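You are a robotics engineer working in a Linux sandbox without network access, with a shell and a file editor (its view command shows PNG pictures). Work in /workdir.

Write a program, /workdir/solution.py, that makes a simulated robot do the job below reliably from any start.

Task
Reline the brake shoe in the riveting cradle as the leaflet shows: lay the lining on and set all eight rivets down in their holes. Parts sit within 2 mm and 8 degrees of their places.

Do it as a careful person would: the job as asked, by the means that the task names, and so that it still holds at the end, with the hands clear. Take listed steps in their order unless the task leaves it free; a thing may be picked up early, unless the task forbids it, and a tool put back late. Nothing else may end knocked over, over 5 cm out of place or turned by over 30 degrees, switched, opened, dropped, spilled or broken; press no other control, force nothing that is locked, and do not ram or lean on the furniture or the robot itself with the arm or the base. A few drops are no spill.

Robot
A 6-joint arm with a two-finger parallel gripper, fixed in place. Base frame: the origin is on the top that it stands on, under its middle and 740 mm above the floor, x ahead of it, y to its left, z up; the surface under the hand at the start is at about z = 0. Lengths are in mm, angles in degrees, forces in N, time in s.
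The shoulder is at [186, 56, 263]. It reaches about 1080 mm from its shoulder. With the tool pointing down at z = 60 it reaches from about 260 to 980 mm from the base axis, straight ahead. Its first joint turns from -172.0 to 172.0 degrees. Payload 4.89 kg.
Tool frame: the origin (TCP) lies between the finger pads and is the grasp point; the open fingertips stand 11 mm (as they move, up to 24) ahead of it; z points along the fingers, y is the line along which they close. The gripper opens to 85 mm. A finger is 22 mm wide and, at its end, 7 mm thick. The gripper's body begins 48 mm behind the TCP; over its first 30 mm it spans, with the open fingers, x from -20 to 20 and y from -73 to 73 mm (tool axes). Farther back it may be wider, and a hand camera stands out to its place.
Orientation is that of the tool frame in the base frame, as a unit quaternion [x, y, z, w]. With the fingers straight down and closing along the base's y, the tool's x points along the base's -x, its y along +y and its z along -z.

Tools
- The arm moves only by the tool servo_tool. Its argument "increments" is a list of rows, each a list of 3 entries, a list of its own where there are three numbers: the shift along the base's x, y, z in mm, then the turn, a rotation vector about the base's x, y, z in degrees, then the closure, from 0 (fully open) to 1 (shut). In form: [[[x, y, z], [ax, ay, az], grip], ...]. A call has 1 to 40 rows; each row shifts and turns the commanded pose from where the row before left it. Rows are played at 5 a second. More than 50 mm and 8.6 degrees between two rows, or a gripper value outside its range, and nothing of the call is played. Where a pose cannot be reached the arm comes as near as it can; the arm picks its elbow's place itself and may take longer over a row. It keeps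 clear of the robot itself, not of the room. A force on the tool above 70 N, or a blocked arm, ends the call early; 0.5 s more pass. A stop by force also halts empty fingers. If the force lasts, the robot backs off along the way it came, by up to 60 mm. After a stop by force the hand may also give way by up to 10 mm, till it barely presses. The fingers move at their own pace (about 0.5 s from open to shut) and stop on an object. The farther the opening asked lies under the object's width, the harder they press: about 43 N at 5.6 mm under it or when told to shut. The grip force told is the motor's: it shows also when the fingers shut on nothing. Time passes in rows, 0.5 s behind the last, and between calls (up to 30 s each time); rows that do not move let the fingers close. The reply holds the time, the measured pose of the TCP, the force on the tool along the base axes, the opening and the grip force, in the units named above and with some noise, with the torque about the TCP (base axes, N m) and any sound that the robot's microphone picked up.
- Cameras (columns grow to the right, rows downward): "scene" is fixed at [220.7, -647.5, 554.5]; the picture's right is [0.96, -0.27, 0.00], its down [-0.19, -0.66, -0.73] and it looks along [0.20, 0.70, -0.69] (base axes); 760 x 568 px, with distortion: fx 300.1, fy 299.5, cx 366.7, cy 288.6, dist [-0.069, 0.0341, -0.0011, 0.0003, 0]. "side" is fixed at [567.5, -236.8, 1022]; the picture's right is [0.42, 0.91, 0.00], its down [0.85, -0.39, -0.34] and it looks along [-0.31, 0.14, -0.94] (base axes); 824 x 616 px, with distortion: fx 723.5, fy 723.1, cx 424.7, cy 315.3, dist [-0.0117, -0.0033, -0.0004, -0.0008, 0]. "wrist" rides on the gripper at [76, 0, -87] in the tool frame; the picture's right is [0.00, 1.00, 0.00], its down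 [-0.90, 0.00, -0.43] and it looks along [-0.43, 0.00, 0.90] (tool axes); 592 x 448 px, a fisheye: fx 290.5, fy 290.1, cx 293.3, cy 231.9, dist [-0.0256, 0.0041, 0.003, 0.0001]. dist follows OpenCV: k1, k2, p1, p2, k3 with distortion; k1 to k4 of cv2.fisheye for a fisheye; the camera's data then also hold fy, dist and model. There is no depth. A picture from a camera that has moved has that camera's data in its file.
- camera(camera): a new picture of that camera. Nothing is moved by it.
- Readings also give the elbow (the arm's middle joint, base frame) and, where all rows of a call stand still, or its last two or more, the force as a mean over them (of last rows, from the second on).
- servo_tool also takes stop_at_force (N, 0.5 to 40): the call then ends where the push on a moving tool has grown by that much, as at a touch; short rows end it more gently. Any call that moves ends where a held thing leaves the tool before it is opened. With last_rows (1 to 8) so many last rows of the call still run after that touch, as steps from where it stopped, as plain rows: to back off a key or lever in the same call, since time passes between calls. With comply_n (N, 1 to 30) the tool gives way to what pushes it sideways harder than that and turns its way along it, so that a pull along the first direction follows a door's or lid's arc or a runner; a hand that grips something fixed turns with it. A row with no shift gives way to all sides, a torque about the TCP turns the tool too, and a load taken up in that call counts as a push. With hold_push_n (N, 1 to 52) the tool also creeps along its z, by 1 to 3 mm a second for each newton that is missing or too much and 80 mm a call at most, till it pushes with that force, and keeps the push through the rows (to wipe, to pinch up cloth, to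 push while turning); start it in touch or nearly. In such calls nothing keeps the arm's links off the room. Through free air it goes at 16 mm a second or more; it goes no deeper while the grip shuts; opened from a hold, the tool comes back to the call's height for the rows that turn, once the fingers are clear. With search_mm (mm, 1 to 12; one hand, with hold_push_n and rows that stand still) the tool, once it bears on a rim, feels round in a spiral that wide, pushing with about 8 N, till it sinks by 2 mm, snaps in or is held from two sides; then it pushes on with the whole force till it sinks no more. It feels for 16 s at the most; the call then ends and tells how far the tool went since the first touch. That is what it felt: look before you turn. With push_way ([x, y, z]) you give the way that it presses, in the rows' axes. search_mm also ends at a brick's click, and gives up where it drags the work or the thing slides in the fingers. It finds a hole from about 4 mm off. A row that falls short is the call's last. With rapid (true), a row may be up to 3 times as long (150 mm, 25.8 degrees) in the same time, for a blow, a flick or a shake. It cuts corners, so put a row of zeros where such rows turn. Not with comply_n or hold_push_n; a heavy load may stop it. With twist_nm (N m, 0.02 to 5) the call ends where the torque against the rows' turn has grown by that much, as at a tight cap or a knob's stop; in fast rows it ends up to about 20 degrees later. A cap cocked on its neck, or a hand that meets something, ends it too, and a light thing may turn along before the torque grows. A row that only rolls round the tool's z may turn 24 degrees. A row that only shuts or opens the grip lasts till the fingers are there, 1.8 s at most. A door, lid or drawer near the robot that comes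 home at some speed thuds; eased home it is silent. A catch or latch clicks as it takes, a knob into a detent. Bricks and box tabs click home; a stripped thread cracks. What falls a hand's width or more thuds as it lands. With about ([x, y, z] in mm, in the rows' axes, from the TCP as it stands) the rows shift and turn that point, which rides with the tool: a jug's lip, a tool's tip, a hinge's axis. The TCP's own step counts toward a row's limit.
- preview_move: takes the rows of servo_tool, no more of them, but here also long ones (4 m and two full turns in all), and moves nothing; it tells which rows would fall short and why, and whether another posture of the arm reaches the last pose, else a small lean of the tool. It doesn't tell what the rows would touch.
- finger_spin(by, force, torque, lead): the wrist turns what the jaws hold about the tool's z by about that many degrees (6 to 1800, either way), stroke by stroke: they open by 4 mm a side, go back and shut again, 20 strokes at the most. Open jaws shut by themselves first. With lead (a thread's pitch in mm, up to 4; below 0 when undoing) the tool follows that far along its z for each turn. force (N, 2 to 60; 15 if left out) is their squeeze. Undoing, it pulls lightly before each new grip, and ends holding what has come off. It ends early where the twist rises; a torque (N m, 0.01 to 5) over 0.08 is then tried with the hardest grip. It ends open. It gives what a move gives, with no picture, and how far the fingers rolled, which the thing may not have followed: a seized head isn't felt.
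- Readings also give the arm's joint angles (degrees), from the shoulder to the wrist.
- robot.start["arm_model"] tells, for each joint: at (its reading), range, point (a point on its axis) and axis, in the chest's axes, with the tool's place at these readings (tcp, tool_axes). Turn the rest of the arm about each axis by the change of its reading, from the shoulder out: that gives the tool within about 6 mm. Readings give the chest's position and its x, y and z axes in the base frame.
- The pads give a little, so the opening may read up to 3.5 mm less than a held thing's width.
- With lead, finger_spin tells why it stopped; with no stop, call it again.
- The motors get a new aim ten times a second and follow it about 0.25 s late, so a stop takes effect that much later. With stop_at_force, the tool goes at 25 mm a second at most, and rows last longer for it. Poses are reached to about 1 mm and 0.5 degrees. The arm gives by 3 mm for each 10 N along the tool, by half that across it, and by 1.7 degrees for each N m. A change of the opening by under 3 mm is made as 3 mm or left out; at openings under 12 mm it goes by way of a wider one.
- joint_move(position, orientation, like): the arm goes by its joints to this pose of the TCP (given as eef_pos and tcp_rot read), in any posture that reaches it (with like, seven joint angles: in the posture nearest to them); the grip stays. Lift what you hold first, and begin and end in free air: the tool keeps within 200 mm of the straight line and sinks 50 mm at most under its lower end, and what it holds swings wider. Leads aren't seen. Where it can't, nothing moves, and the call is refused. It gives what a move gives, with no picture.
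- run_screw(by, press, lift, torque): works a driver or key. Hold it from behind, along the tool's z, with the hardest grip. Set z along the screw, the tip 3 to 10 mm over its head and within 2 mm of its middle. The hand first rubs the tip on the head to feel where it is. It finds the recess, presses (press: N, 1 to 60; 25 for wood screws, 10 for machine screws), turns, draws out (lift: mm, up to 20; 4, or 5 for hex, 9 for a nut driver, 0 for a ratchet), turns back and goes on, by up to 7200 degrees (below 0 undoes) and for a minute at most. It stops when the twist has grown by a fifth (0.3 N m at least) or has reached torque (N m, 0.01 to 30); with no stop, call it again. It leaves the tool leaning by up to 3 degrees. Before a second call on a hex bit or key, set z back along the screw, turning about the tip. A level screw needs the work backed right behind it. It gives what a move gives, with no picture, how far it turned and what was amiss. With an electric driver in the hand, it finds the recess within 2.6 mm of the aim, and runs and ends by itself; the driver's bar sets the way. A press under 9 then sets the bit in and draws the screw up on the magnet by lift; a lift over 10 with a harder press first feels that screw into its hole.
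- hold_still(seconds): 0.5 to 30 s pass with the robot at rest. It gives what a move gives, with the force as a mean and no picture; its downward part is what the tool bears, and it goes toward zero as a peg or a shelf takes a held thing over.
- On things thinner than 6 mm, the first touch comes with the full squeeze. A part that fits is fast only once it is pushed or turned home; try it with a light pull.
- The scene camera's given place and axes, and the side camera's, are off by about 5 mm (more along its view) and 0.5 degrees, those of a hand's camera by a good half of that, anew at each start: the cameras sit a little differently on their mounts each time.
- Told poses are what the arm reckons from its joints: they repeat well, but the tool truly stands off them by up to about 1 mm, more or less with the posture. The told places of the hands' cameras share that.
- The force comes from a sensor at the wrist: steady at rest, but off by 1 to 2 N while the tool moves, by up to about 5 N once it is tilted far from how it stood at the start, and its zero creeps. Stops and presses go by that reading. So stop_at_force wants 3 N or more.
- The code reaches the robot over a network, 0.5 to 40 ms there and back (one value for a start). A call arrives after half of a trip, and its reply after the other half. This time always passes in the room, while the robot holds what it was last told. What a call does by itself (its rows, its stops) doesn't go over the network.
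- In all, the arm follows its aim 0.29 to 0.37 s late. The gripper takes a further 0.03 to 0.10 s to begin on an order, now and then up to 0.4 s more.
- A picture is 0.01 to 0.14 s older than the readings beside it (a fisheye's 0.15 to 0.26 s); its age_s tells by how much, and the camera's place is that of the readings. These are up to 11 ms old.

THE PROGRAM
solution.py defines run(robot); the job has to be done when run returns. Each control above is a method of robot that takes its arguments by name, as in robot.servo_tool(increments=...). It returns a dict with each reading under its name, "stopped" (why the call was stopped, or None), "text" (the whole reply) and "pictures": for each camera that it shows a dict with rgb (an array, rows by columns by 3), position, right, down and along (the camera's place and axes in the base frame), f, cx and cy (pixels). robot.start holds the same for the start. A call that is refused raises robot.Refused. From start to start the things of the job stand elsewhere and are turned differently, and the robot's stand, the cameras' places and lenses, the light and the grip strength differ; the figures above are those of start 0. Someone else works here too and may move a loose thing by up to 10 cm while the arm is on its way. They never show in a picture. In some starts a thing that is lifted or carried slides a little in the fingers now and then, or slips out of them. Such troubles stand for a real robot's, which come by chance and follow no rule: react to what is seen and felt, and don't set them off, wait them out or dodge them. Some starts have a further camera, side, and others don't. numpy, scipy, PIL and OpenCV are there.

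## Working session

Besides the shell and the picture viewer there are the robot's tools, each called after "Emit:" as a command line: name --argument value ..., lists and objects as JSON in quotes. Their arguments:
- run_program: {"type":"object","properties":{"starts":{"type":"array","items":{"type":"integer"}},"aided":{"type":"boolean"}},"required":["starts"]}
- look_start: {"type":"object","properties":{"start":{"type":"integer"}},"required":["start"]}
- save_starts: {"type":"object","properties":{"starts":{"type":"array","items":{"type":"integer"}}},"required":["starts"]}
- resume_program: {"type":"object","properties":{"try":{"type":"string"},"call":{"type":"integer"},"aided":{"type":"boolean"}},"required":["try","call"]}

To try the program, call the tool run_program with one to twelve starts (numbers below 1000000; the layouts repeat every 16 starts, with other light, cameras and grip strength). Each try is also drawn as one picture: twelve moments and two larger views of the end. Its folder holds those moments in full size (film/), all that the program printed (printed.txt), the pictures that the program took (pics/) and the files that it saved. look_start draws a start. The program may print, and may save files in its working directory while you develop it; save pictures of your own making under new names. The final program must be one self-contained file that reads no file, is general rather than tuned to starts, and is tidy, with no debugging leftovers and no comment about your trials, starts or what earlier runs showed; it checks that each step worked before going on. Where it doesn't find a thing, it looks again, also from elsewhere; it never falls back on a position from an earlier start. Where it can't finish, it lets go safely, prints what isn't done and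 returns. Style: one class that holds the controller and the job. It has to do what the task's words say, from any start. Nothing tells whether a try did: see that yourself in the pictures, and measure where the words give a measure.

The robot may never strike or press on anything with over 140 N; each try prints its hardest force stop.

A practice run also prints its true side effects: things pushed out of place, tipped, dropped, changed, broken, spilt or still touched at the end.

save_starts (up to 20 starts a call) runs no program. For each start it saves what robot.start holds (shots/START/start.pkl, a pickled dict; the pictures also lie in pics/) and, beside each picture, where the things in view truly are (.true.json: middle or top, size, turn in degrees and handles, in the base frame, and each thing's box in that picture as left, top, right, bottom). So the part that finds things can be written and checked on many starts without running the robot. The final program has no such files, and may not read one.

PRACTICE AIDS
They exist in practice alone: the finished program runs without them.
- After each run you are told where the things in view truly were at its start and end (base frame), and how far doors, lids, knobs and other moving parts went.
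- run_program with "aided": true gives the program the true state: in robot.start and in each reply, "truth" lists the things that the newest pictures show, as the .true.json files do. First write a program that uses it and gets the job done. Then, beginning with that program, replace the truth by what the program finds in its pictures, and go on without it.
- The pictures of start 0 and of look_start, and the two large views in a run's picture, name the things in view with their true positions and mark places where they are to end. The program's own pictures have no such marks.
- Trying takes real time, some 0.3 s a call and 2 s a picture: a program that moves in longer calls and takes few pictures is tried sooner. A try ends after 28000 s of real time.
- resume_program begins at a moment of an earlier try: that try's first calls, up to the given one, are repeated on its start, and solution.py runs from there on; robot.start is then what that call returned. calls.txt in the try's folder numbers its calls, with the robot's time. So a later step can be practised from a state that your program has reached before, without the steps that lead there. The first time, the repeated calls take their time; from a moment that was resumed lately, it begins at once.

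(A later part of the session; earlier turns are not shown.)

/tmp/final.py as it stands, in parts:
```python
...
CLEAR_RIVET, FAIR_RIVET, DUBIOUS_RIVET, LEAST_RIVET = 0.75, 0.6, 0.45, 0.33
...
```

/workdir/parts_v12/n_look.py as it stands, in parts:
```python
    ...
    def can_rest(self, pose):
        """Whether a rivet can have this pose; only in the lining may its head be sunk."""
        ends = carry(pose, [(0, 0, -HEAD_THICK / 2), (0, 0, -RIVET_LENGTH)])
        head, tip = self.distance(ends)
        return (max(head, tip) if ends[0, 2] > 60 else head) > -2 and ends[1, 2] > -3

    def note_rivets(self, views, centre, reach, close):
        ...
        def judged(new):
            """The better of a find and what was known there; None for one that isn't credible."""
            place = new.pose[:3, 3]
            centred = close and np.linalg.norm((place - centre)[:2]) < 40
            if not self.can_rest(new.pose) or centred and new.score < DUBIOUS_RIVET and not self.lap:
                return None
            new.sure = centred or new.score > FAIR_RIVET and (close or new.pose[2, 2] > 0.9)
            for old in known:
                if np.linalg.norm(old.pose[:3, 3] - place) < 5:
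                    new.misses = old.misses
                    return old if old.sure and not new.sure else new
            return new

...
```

View /workdir/v/a.png

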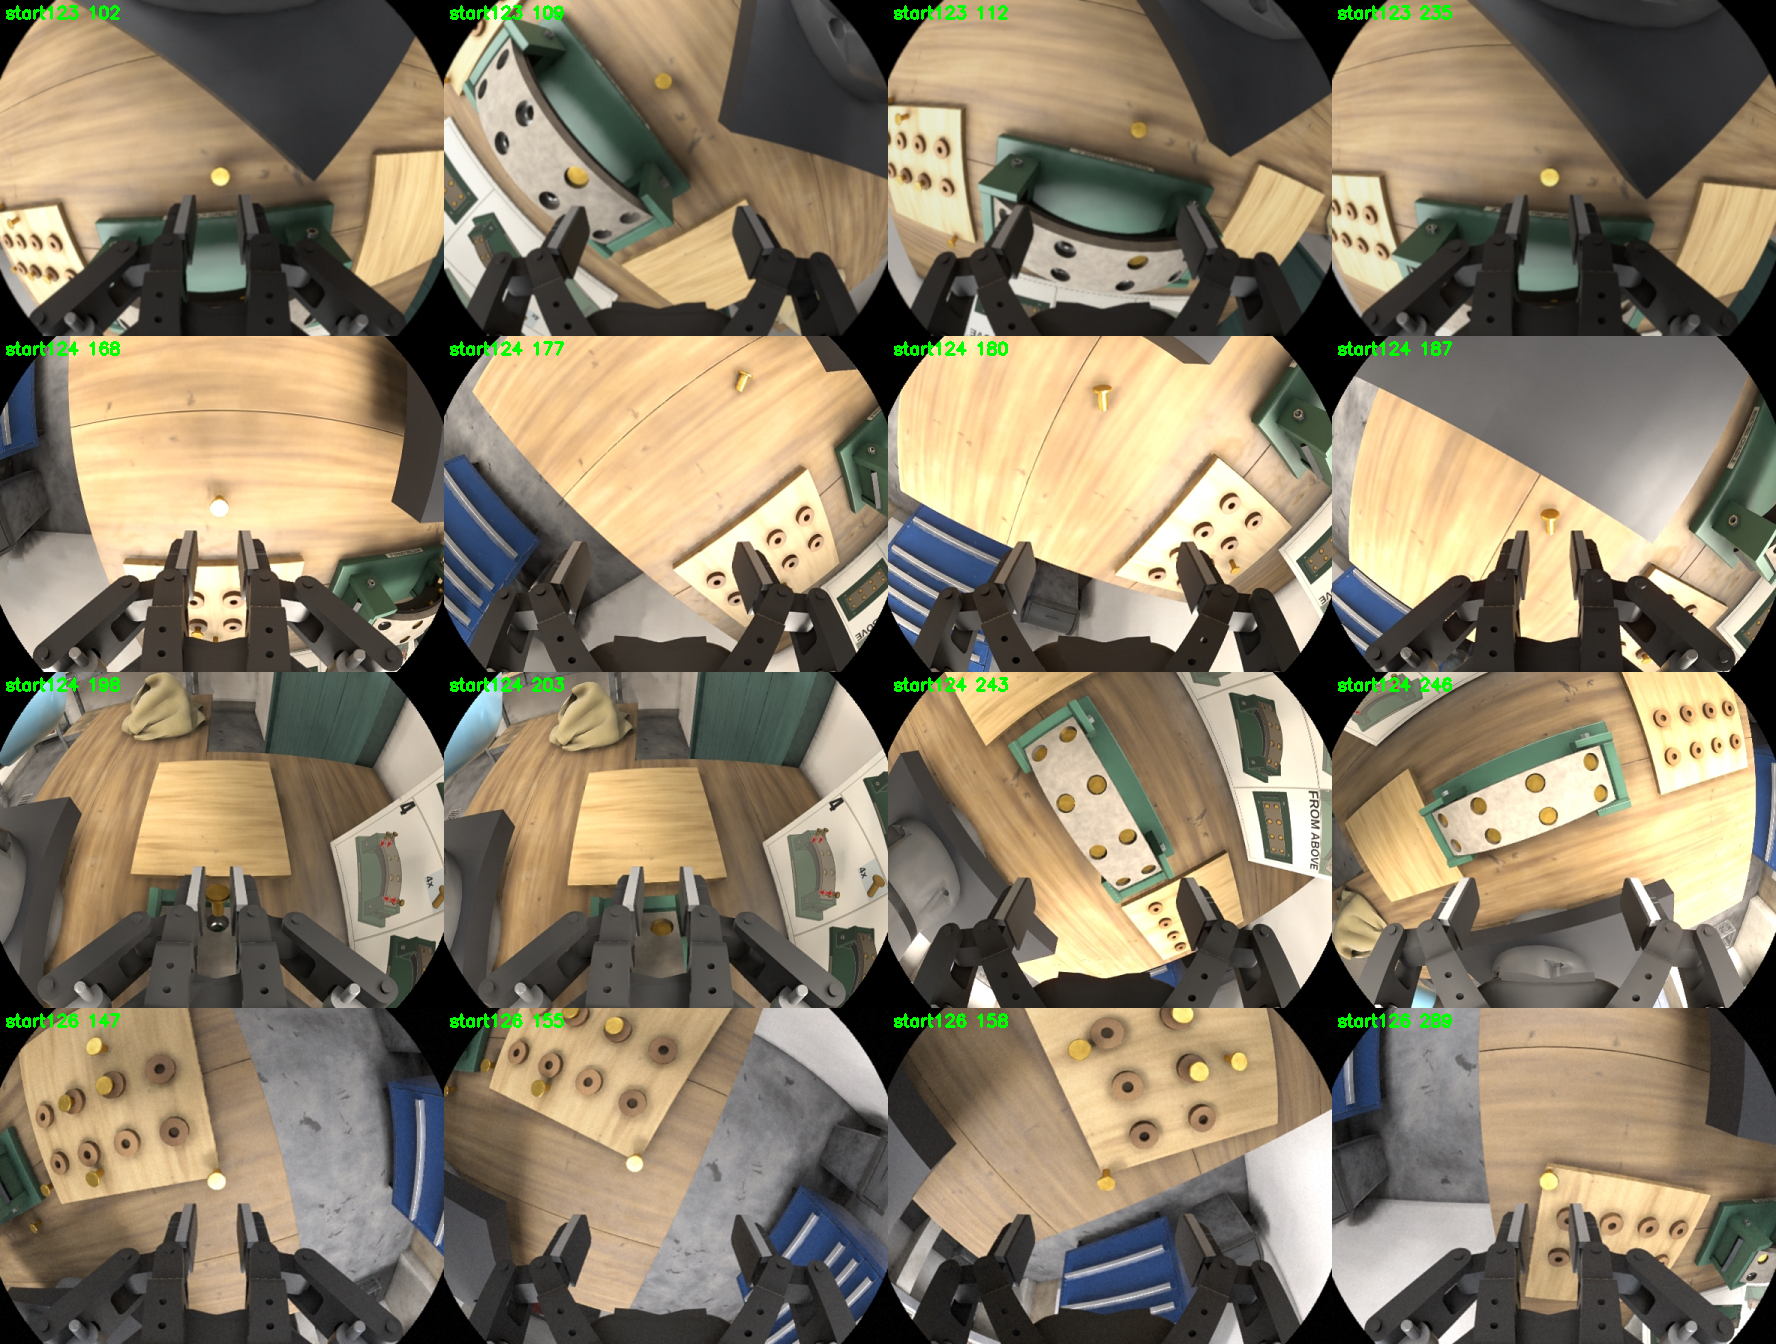

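```bash
cd /workdir && python3 - <<'E'
p='parts/n_look.py'
s=open(p).read()
old="""            if not self.can_rest(new.pose) or centred and new.score < DUBIOUS_RIVET and not self.lap:
                return None
"""
new="""            dubious = centred and new.score < DUBIOUS_RIVET and not self.lap
            if dubious or not self.can_rest(new.pose):
                return None
"""
assert s.count(old)==1
open(p,'w').write(s.replace(old,new))
E
python3 final.py /tmp/cand.py && diff final_v4.py /tmp/cand.py; sed -n 30,520p /tmp/cand.py
```

```text
1947 lines
1435c1435,1436
<             if not self.can_rest(new.pose) or centred and new.score < DUBIOUS_RIVET and not self.lap:
---
>             dubious = centred and new.score < DUBIOUS_RIVET and not self.lap
>             if dubious or not self.can_rest(new.pose):
LEAFLET_HALF, LEAFLET_LEAN, LEAFLET_FOOT = (210.0, 153.0), 30.0, 3.5

# The robot.
FULL_OPENING, PAD_HALF_WIDTH = 85.0, 11.0
SHOULDER = np.array([60.0, 0.0, 263.0])
UPPER_ARM, FOREARM, ARM_OFFSET, WRIST_LINK, HAND_LENGTH = 425.0, 392.0, 134.0, 100.0, 242.0
JOINT_LOW = np.array([-165.0, -90.0, 10.0, -60.0, -157.0, -170.0])
JOINT_HIGH = np.array([165.0, 105.0, 157.5, 225.0, 157.0, 170.0])
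WRIST_FLIP = np.array([[-8.0, 128.0, 120.0, 90.0], [8.0, 120.0, -52.0, -90.0]])
POST = np.array([-88.0, -170.0])
WRIST_RADIUS, UNKNOWN_HEIGHT = 72.0, 280.0
UP = np.array([0.0, 0.0, 1.0])

# The pictures.
LENS_RADIUS, EDGE_SLOPE = 305.0, 6.0
CLEAR_RIVET, FAIR_RIVET, DUBIOUS_RIVET, LEAST_RIVET = 0.75, 0.6, 0.45, 0.33
SEARCH_PLACES = [(60, 0), (-60, 0), *product((240, 400, 80, -80, -240, -400), (-105, 75))]
BEST_SIGHT = np.array([-0.2, 0.0, 0.98])

# The handling.
LINING_OPENING, PICK_OPENING, RELEASE_OPENING, SET_DEPTH = 74.0, 25.0, 22.0, 16.0
CARRY_HEIGHT, LOOK_BACK, GRAZE = 36.0, 55.0, 5.0
LINING_WIDTHS, RIVET_WIDTHS = (52.0, 59.0), (2.0, 24.0)
LINING_PLAY = (4.0, 4.0, 3.0, 2.5, 2.0, 2.0)
PECKS = 1.3 * np.array([(0, 0), (-1, 0), (-0.5, -0.87), (0.5, -0.87),
                        (1, 0), (0.5, 0.87), (-0.5, 0.87)])


class Trouble(Exception):
    """A step could not be done."""


# ---------------------------------------------------------------- geometry

def shift(x=0.0, y=0.0, z=0.0):
    pose = np.eye(4)
    pose[:3, 3] = x, y, z
    return pose


def turn(x=0.0, y=0.0, z=0.0):
    """The pose that turns by this rotation vector."""
    pose = np.eye(4)
    pose[:3, :3] = cv2.Rodrigues(np.radians([x, y, z]))[0]
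    return pose


def nudge(six):
    return shift(*six[:3]) @ turn(*six[3:6])


def inverse(pose):
    return np.linalg.inv(pose)


def carry(pose, points):
    """Points of a frame (or of several frames) in the frame's parent."""
    points = np.asarray(points, float)
    if pose.ndim == 2:
        return points @ pose[:3, :3].T + pose[:3, 3]
    return points @ pose[:, :3, :3].swapaxes(1, 2) + pose[:, None, :3, 3]


def unit(vectors):
    return vectors / (np.linalg.norm(vectors, axis=-1, keepdims=True) + 1e-12)


def heading(vector):
    return float(np.degrees(np.arctan2(vector[1], vector[0])))


def wrap(angle, period=360.0):
    return (angle + period / 2) % period - period / 2


def difference(start, end):
    """The shift and the rotation vector, in the parent's axes, from one pose to another."""
    spin = Rotation.from_matrix(end[:3, :3] @ start[:3, :3].T).as_rotvec(degrees=True)
    return end[:3, 3] - start[:3, 3], spin


def between(start, end, step=10.0, step_angle=4.0):
    """Poses on the straight way from start to end, without start."""
    move, spin = difference(start, end)
    count = int(max(1, np.ceil(np.linalg.norm(move) / step),
                    np.ceil(np.linalg.norm(spin) / step_angle)))
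    part = np.arange(1, count + 1)[:, None] / count
    poses = np.tile(start, (count, 1, 1))
    poses[:, :3, :3] = Rotation.from_rotvec(part * spin, degrees=True).as_matrix() @ start[:3, :3]
    poses[:, :3, 3] += part * move
    return poses


def hand_pose(point, yaw, lean=0.0):
    """Fingers down; the camera stands out towards -x at yaw 0, and a lean raises it."""
    return shift(*point) @ turn(z=yaw) @ turn(y=180.0 + lean)


def on_arch(radius, angle, side=0.0):
    """The frame on an arch's surface at this angle from its crown, z pointing outward."""
    return shift(z=-radius) @ turn(y=angle) @ shift(y=side, z=radius)


def solid(pose, half, rounding=0.0):
    """An obstacle: a box, its upright edges pushed out and rounded by so much."""
    return inverse(pose), np.array(half, float), rounding


def solid_distance(points, obstacle):
    to_local, half, rounding = obstacle
    over = np.abs(carry(to_local, points)) - half
    flat = (np.hypot(np.maximum(over[..., 0], 0), np.maximum(over[..., 1], 0))
            + np.minimum(over[..., :2].max(-1), 0) - rounding)
    return (np.hypot(np.maximum(flat, 0), np.maximum(over[..., 2], 0))
            + np.minimum(np.maximum(flat, over[..., 2]), 0))


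def hidden(point, eyes, obstacles):
    """For each eye, whether one of the obstacles stands between it and a point."""
    rays = point + unit(eyes - point)[..., None, :] * np.arange(20, 150, 5)[:, None]
    gaps = [solid_distance(rays, obstacle).min(-1) for obstacle in obstacles]
    return np.min([np.ones(rays.shape[:-2]), *gaps], 0) < 0


# ---------------------------------------------------------------- the arm's build

def fingertip(opening):
    """How far the fingertips stand ahead of the TCP."""
    return float(np.sqrt(57.5 ** 2 - (opening / 2 - 5.6) ** 2) - 33.0)


def hand_spheres(opening):
    """Fingers, links, body and camera as spheres (x, y, z, radius) in the tool frame."""
    gap, tip = opening / 2, fingertip(opening)
    half = [(x, y, z, 0) for x in (-11, 0, 11) for y in (gap, gap + 7.5) for z in (tip, tip - 10)]
    half += [(x, gap + 13, tip - back, 1) for x in (-9, 9) for back in (13, 25, 37)]
    links = ((gap + 8, tip - 45), (gap + 26, tip - 51), (gap / 2 + 42, tip / 2 - 60),
             (58, -68), (50, -85))
    half += [(x, y, z, 10) for x in (-10, 10) for y, z in links]
    half += [(-46, 12, z, 11) for z in (-89, -112)]
    middle = [(0, 0, -70, 24), (52, 0, -105, 14), (83, 0, -100, 32), (0, 0, -242, 55)]
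    middle += [(0, 0, z, 43) for z in (-95, -125, -160, -200)]
    return np.array(half + [(x, -y, z, r) for x, y, z, r in half] + middle, float)


def arm_axes(first_joint):
    """The direction in which the arm reaches out, and its shoulder's axis."""
    cos, sin = np.cos(first_joint), np.sin(first_joint)
    return np.stack([cos, sin, 0 * cos], -1), np.stack([-sin, cos, 0 * cos], -1)


def joints_of(poses, flipped):
    """Joint angles for these tool poses; a flipped wrist lets the hand come nearer the robot."""
    side = -1 if flipped else 1
    along = poses[:, :3, 2]
    wrist = poses[:, :3, 3] - HAND_LENGTH * along - SHOULDER
    reach = np.maximum(np.hypot(wrist[:, 0], wrist[:, 1]), ARM_OFFSET)
    first = np.arctan2(wrist[:, 1], wrist[:, 0]) - np.arcsin(ARM_OFFSET / reach)
    outward, axis = arm_axes(first)
    link = side * unit(np.cross(along, axis))
    end = wrist - WRIST_LINK * link
    out, height = (end * outward).sum(1), end[:, 2]
    elbow = np.arccos(np.clip((out ** 2 + height ** 2 - UPPER_ARM ** 2 - FOREARM ** 2)
                              / (2 * UPPER_ARM * FOREARM), -1, 1))
    second = np.arctan2(out, height) - np.arctan2(FOREARM * np.sin(elbow),
                                                  UPPER_ARM + FOREARM * np.cos(elbow))
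    fourth = second + elbow + np.arctan2(link[:, 2], (link * outward).sum(1))
    fourth = (fourth + np.pi / 2) % (2 * np.pi) - np.pi / 2
    fifth = side * np.arccos(np.clip((along * axis).sum(1), -1, 1))
    sixth = np.arctan2((poses[:, :3, 1] * link).sum(1), -(poses[:, :3, 0] * link).sum(1))
    return np.degrees(np.stack([first, second, elbow, fourth, fifth, sixth], 1))


def arm_of(joints):
    """Tool poses, and the places of the elbow and wrist housings, for these joint angles."""
    first, second, elbow, fourth, fifth, sixth = np.radians(joints).T[..., None]
    outward, axis = arm_axes(first[:, 0])
    knee = SHOULDER + UPPER_ARM * (np.sin(second) * outward + np.cos(second) * UP)
    end = knee + FOREARM * (np.sin(second + elbow) * outward + np.cos(second + elbow) * UP)
    pitch = fourth - second - elbow
    link = np.cos(pitch) * outward + np.sin(pitch) * UP
    along = np.cos(fifth) * axis + np.sin(fifth) * np.cross(axis, link)
    across = np.cross(link, along)
    poses = np.tile(np.eye(4), (len(joints), 1, 1))
    poses[:, :3, 0] = np.sin(sixth) * across - np.cos(sixth) * link
    poses[:, :3, 1] = np.cos(sixth) * across + np.sin(sixth) * link
    poses[:, :3, 2] = along
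    poses[:, :3, 3] = end + ARM_OFFSET * axis + WRIST_LINK * link + HAND_LENGTH * along
    elbows = np.stack([knee + offset * axis for offset in (0, 70, 140)], 1)
    wrists = np.stack([end + offset * axis for offset in (0, 67, 134)], 1)
    return poses, elbows, wrists, axis


def base_plate():
    return solid(shift(10, -40, 85), (140, 170, 15))


def body_room(joints, spheres):
    """For each posture, the room (in mm, roughly) left to the joints' ends and the robot's body."""
    poses, elbows, _, axis = arm_of(joints)
    points = carry(poses, spheres[:, :3])
    offset = points - SHOULDER
    along = (offset * axis[:, None]).sum(-1)
    radial = np.linalg.norm(offset - along[..., None] * axis[:, None], axis=-1)
    housing = np.hypot(np.maximum(along - 205, 0), np.maximum(radial - 62, 0)) - 27
    column = np.hypot(offset[..., 0], offset[..., 1]) - 88
    plate = solid_distance(points, base_plate()) - 5
    bulk = np.where(spheres[:, 3] > 20, spheres[:, 3] - 12, spheres[:, 3])
    hand = np.minimum(np.minimum(housing, column) - bulk, plate - spheres[:, 3]).min(1)
    post = np.linalg.norm(elbows[..., :2] - POST, axis=-1).min(1) - 110
    ends = 5 * np.minimum(joints - JOINT_LOW, JOINT_HIGH - joints).min(1)
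    return np.minimum(np.minimum(hand, post), ends)


def sweep(start, end, fineness=1):
    """Postures on the joints' straight way from start to end, none too far for a row."""
    steps = [difference(*pair) for pair in pairwise(arm_of(np.linspace(start, end, 11))[0])]
    need = max(max(np.linalg.norm(move) / 38, np.linalg.norm(spin) / 7.2) for move, spin in steps)
    return np.linspace(start, end, int(10 * need * fineness) + 2)[1:]


def perches(joints):
    """A posture itself, and postures above it through which the arm can leave or approach it."""
    pose, flipped = arm_of(joints[None])[0][0], joints[4] < 0
    way = unit(pose[:2, 3] - SHOULDER[:2])
    raised = [shift(*out * way, up) @ pose for up, out in ((45, 0), (90, 0), (90, 30))]
    upright = [hand_pose((*(SHOULDER[:2] + reach * way), height), 0.0) for height, reach in (
        (110, 330), (170, 300), (210, 330), (260, 330), (200, 380), (330, 350), (380, 420))]
    postures = joints_of(np.array(raised + upright), flipped)
    postures[len(raised):, 5] = joints[5]
    reared = [joints - (0, angle, 0, 0, 0, 0) for angle in (10, 20)]
    return [tuple(posture) for posture in (joints, *postures, *reared)]


# ---------------------------------------------------------------- pictures

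def camera_pose(picture):
    """Where the camera is said to be: x to the right, y down and z along its view."""
    pose = shift(*picture["position"])
    axes = np.array([picture["right"], picture["down"], picture["along"]], float).T
    pose[:3, :3] = Rotation.from_matrix(axes).as_matrix()
    return pose


class View:
    """A picture of the hand's fisheye camera, with the hand's pose and the camera's mount.

    The screens are obstacles that hide what lies behind them.
    """

    def __init__(self, picture, hand, mount, opening, screens):
        self.hand, self.mount, self.opening, self.screens = hand, mount, opening, screens
        self.focal = np.array([picture["f"], picture["fy"]])
        self.centre = np.array([picture["cx"], picture["cy"]])
        self.bend = np.r_[picture["dist"][3::-1], 1.0]
        rgb = picture["rgb"].astype(np.float32)
        self.colour = cv2.GaussianBlur(np.sqrt(255 * rgb), (0, 0), 0.7)
        dx, dy = np.gradient(self.colour, axis=(1, 0))
        self.tensor = np.stack([(a * b).sum(2) for a, b in ((dx, dx), (dx, dy), (dy, dy))], 2)
        red, green, blue = np.log(cv2.GaussianBlur(rgb, (0, 0), 0.9) + 6).transpose(2, 0, 1)
        self.layers = {"blue": blue, "green": green, "red": red - green, "yellow": green - blue,
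                       "paper": 3 * blue - 2 * red, "wood": red - blue + green / 2,
                       "brass": self.brass(red, green, blue)}
        bright = (green > 5.35) | (green - blue > 0.7)
        self.layers["shine"] = np.maximum(self.layers["brass"], bright)
        self.lens = self.lens_mask(rgb.shape[:2])
        self.remount(mount)

    def remount(self, mount):
        self.mount = mount
        self.free = self.lens * (1 - self.hand_mask(self.lens.shape))

    @property
    def camera(self):
        return self.hand @ self.mount

    def project(self, points):
        local = carry(inverse(self.camera), points)
        radius = np.hypot(local[..., 0], local[..., 1]) + 1e-9
        angle = np.minimum(np.arctan2(radius, local[..., 2]), 1.5)
        bent = angle * np.polyval(self.bend, angle ** 2)
        return local[..., :2] * (bent / radius)[..., None] * self.focal + self.centre

    def brass(self, red, green, blue):
        """From 0 to 1 on spots that are yellower than the wood around and not brown, or glare."""
        def ground(layer):
            return cv2.medianBlur(np.clip(layer * 200, 0, 255).astype(np.uint8), size) / 200
        size = 2 * int(3 * HEAD_RADIUS * self.focal[0] / max(self.camera[2, 3] - 20, 130)) + 1
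        yellow = green - blue
        gold = (yellow - np.maximum(ground(yellow), 0.22) - 0.04) / 0.2
        gold = np.minimum(gold, (0.6 * yellow - 0.04 - (red - green)) / 0.08)
        glare = np.minimum((blue - 4.4 - ground(blue - 4.4)) / 0.25, (0.28 - yellow) / 0.1)
        glare = 0.7 * np.minimum(glare, 1) * (green > 5.35) * (ground(yellow) > 0.12)
        brass = np.clip(np.maximum(gold, glare), 0, 1).astype(np.float32)
        return cv2.morphologyEx(brass, cv2.MORPH_CLOSE, np.ones((3, 3)))

    def dark_spots(self):
        """High on spots that are darker than their surroundings and as large as a counterbore."""
        disc = cv2.getStructuringElement(cv2.MORPH_ELLIPSE, (31, 31))
        spots = np.tanh(cv2.morphologyEx(self.layers["green"], cv2.MORPH_BLACKHAT, disc) / 0.3)
        near, far = (cv2.GaussianBlur(spots, (0, 0), blur) for blur in (4, 10))
        return (near - far) * self.free

    def lens_mask(self, shape):
        rows, columns = np.indices(shape)
        mask = np.hypot(columns - self.centre[0], rows - self.centre[1]) < LENS_RADIUS
        mask[:3], mask[-3:], mask[:, :3], mask[:, -3:] = False, False, False, False
        return mask.astype(np.float32)

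    def hand_mask(self, shape):
        mask = np.zeros(shape, np.float32)
        gap, tip = self.opening / 2, fingertip(self.opening)
        for side in (-1, 1):
            pad = [(x, gap + y, tip - z) for x in (-11, 11) for y in (-0.5, 8) for z in (0, 39)]
            back = [(x, gap + y, tip - z) for x in (-9, 9) for y in (0, 14) for z in (12, 39)]
            links = [(x, y, z) for x in (-20, 20) for y, z in (
                (gap, tip - 39), (gap + 30, tip - 42), (gap / 2 + 54, tip / 2 - 58), (8, -55))]
            body = [(x, y, z) for x in (-20, 24) for y in (0, 70) for z in (-48, -75)]
            for part in (pad, back, links, body):
                pixels = self.project(carry(self.hand, np.array(part) * (1, side, 1)))
                cv2.fillConvexPoly(mask, cv2.convexHull(pixels.round().astype(np.int32)), 1)
        return cv2.dilate(mask, np.ones((5, 5)))

    @staticmethod
    def sample(image, pixels):
        """The image's values at pixels given in any shape; zero outside it."""
        count, depth = pixels.size // 2, image.shape[2:]
        table = np.zeros((count // 256 + 1, 256, 2), np.float32)
        table.reshape(-1)[:pixels.size] = pixels.ravel()
        values = cv2.remap(image, table, None, cv2.INTER_LINEAR)
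        return values.reshape(-1, *depth)[:count].reshape(pixels.shape[:-1] + depth)

    def sees(self, point):
        around = self.sample(self.free, self.project(point + ring(10, count=4)))
        return around.min() > 0.5 and not hidden(point, self.camera[:3, 3], self.screens)


# ---------------------------------------------------------------- outlines and their fitting
# An outline is a function of the eye's place that gives the visible edges' points and directions.

def curve(points, facing):
    """Edge elements (point, direction, normal of the face that they bound) along a polyline."""
    points = np.asarray(points, float)
    middles, ways = (points[1:] + points[:-1]) / 2, unit(points[1:] - points[:-1])
    return np.stack([middles, ways, np.broadcast_to(facing, middles.shape)], 1)


def segment(start, end, facing=UP, step=4.0):
    count = int(max(2, np.linalg.norm(np.subtract(end, start)) / step))
    return curve(np.linspace(start, end, count + 1), facing)


def ring(radius, height=0.0, count=24):
    angles = np.linspace(0, 2 * np.pi, count + 1)
    return np.stack([radius * np.cos(angles), radius * np.sin(angles), 0 * angles + height], 1)


def mirrored(curves):
    """The curves and their mirror images in x and in y."""
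    elements = np.concatenate(curves)
    return [elements * (x, y, 1) for x in (-1, 1) for y in (-1, 1)]


def rigid_outline(curves, slant=0.3):
    points, ways, facing = np.concatenate(curves).swapaxes(0, 1)

    def outline(eye):
        shown = (unit(eye - points) * facing).sum(1) > slant
        return points[shown], ways[shown]
    return outline


def edge_pixels(view, outline, poses):
    """For poses that lie close together: the edges' pixels and their normals there."""
    points, ways = outline(carry(inverse(poses[0]), view.camera[:3, 3]))
    pixels = view.project(carry(poses, points))
    along = unit(view.project(carry(poses, points + 0.2 * ways)) - pixels)
    return pixels, along[..., ::-1] * (1, -1)


def edge_strength(view, pixels, normals):
    """How clearly the picture has an edge of this direction there, from 0 to 1."""
    xx, xy, yy = np.moveaxis(view.sample(view.tensor, pixels), -1, 0)
    across = xx * normals[..., 0] ** 2 + yy * normals[..., 1] ** 2 + 2 * xy * normals.prod(-1)
    excess = np.sqrt(np.abs(across)) - np.sqrt(np.abs(xx + yy - across))
    return np.tanh(np.maximum(excess, 0) / EDGE_SLOPE)


def nearest_edges(view, pixels, normals, reach):
    """The way to the best edge along each normal, and that edge's slope."""
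    steps = np.arange(-reach - 1, reach + 1.1, 0.5)
    profile = view.sample(view.colour, pixels[:, None] + normals[:, None] * steps[:, None])
    slope = np.linalg.norm(profile[:, 2:] - profile[:, :-2], axis=2)
    before, here, after, steps = slope[:, :-2], slope[:, 1:-1], slope[:, 2:], steps[2:-2]
    peaks = here * ((here >= before) & (here > after))
    best = np.arange(len(pixels)), (np.sqrt(peaks) * np.exp(-(steps / reach) ** 2)).argmax(1)
    fine = (before - after)[best] / np.minimum((before - 2 * here + after)[best], -1e-6)
    return steps[best[1]] + 0.25 * np.clip(fine, -1, 1), peaks[best]


def evidence(sights, poses):
    """For poses that lie close together: how much of their outlines the views show as edges."""
    total = np.zeros(len(poses))
    for view, outline in sights:
        pixels, normals = edge_pixels(view, outline, poses)
        total += (edge_strength(view, pixels, normals) * view.sample(view.free, pixels)).sum(1)
    return total


def best_nudge(sights, pose, spans, step):
    """The pose whose outlines match best, on a grid of shifts along and turns about its axes."""
    axes = [step * np.array(sorted(range(-int(span / step), int(span / step) + 1), key=abs))
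            for span in spans]
    turns = [turn(*spin) for spin in product(*axes[3:])]
    poses = np.array([pose @ shift(*move) @ spin for move in product(*axes[:3]) for spin in turns])
    return poses[evidence(sights, poses).argmax()]


def fit(sights, pose, spread, reaches=(4, 3, 2, 1.5, 1.5)):
    """Move a model till its outlines lie on the edges of the views; sights pairs the two.

    spread tells how far the pose may be off along and about its own axes. Gives the pose and
    the share of the visible outline that lies on an edge.
    """
    spread = np.array(spread, float)
    change, support = np.zeros(6), 0.0
    for reach in reaches if sights else ():
        poses = np.array([pose @ nudge(spread * change + 0.01 * step)
                          for step in np.vstack([np.zeros(6), np.eye(6)])])
        slopes, offsets, strengths = [], [], []
        for view, outline in sights:
            pixels, normals = edge_pixels(view, outline, poses)
            shown = view.sample(view.free, pixels[0]) > 0.5
            pixels, normals = pixels[:, shown], normals[0, shown]
            slopes.append(((pixels[1:] - pixels[0]) * normals).sum(2).T * spread / 0.01)
            offset, strength = nearest_edges(view, pixels[0], normals, reach)
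            offsets.append(offset)
            strengths.append(np.tanh(strength / EDGE_SLOPE))
        slopes, offsets, strengths = map(np.concatenate, (slopes, offsets, strengths))
        if len(offsets) < 8:
            return pose, 0.0
        step = np.zeros(6)
        for _ in range(6):
            weights = strengths / (1 + ((slopes @ step - offsets) / (reach / 3)) ** 2)
            weighted = slopes.T * weights
            step = np.linalg.solve(weighted @ slopes + np.eye(6), weighted @ offsets - change)
        change += step
        support = float(np.mean(strengths * (np.abs(slopes @ step - offsets) < 0.8)))
    return pose @ nudge(spread * change), support


def top_down(views, layer, grid, height):
    """A layer of the views as seen from above on a level plane; NaN where none sees it."""
    points = np.dstack([grid, np.full(grid.shape[:2], height)])
    total, weights = np.zeros((2, *grid.shape[:2]))
    for view in views:
        pixels = view.project(points)
        steepness = unit(view.camera[:3, 3] - points)[..., 2]
        weight = (view.sample(view.free, pixels) > 0.99) * steepness ** 6
        total += weight * view.sample(view.layers[layer], pixels)
        weights += weight
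    return total / np.where(weights > 0.01, weights, np.nan)


def border(curves, gap):
    """Pairs of places to the left and to the right of curves that lie flat."""
    points, ways, _ = np.concatenate(curves).swapaxes(0, 1)
    left = gap * np.cross(UP, ways)
    return np.stack([points + left, points - left], 1)[..., :2]


def rectangle(half_length, half_width, height=0.0, step=4.0):
    corners = [(x * half_length, y * half_width, height)
               for x, y in ((1, 1), (-1, 1), (-1, -1), (1, -1), (1, 1))]
    return [segment(start, end, UP, step) for start, end in zip(corners, corners[1:])]


def locate(views, pattern, centre, reach, period=180, taken=(), cell=4.0):
    """Search the bench for a pattern; gives its level pose and how well it matches, up to 1.

    Each part of a pattern is (layer, height, pairs of places, by how much the first is higher).
    Places near the taken poses are passed over.
    """
    margin = int(max(np.linalg.norm(part[2], axis=-1).max() for part in pattern) / cell) + 2
    inner = int(reach / cell)
    steps = cell * np.arange(-inner - margin, inner + margin + 1)
    grid = np.dstack(np.meshgrid(steps, steps, indexing="ij")) + centre[:2]
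    maps = [(top_down(views, layer, grid, height) / contrast).astype(np.float32)
            for layer, height, _, contrast in pattern]
    size, best = 2 * inner + 1, (np.eye(4), -1.0)
    places = grid[margin:-margin, margin:-margin]
```

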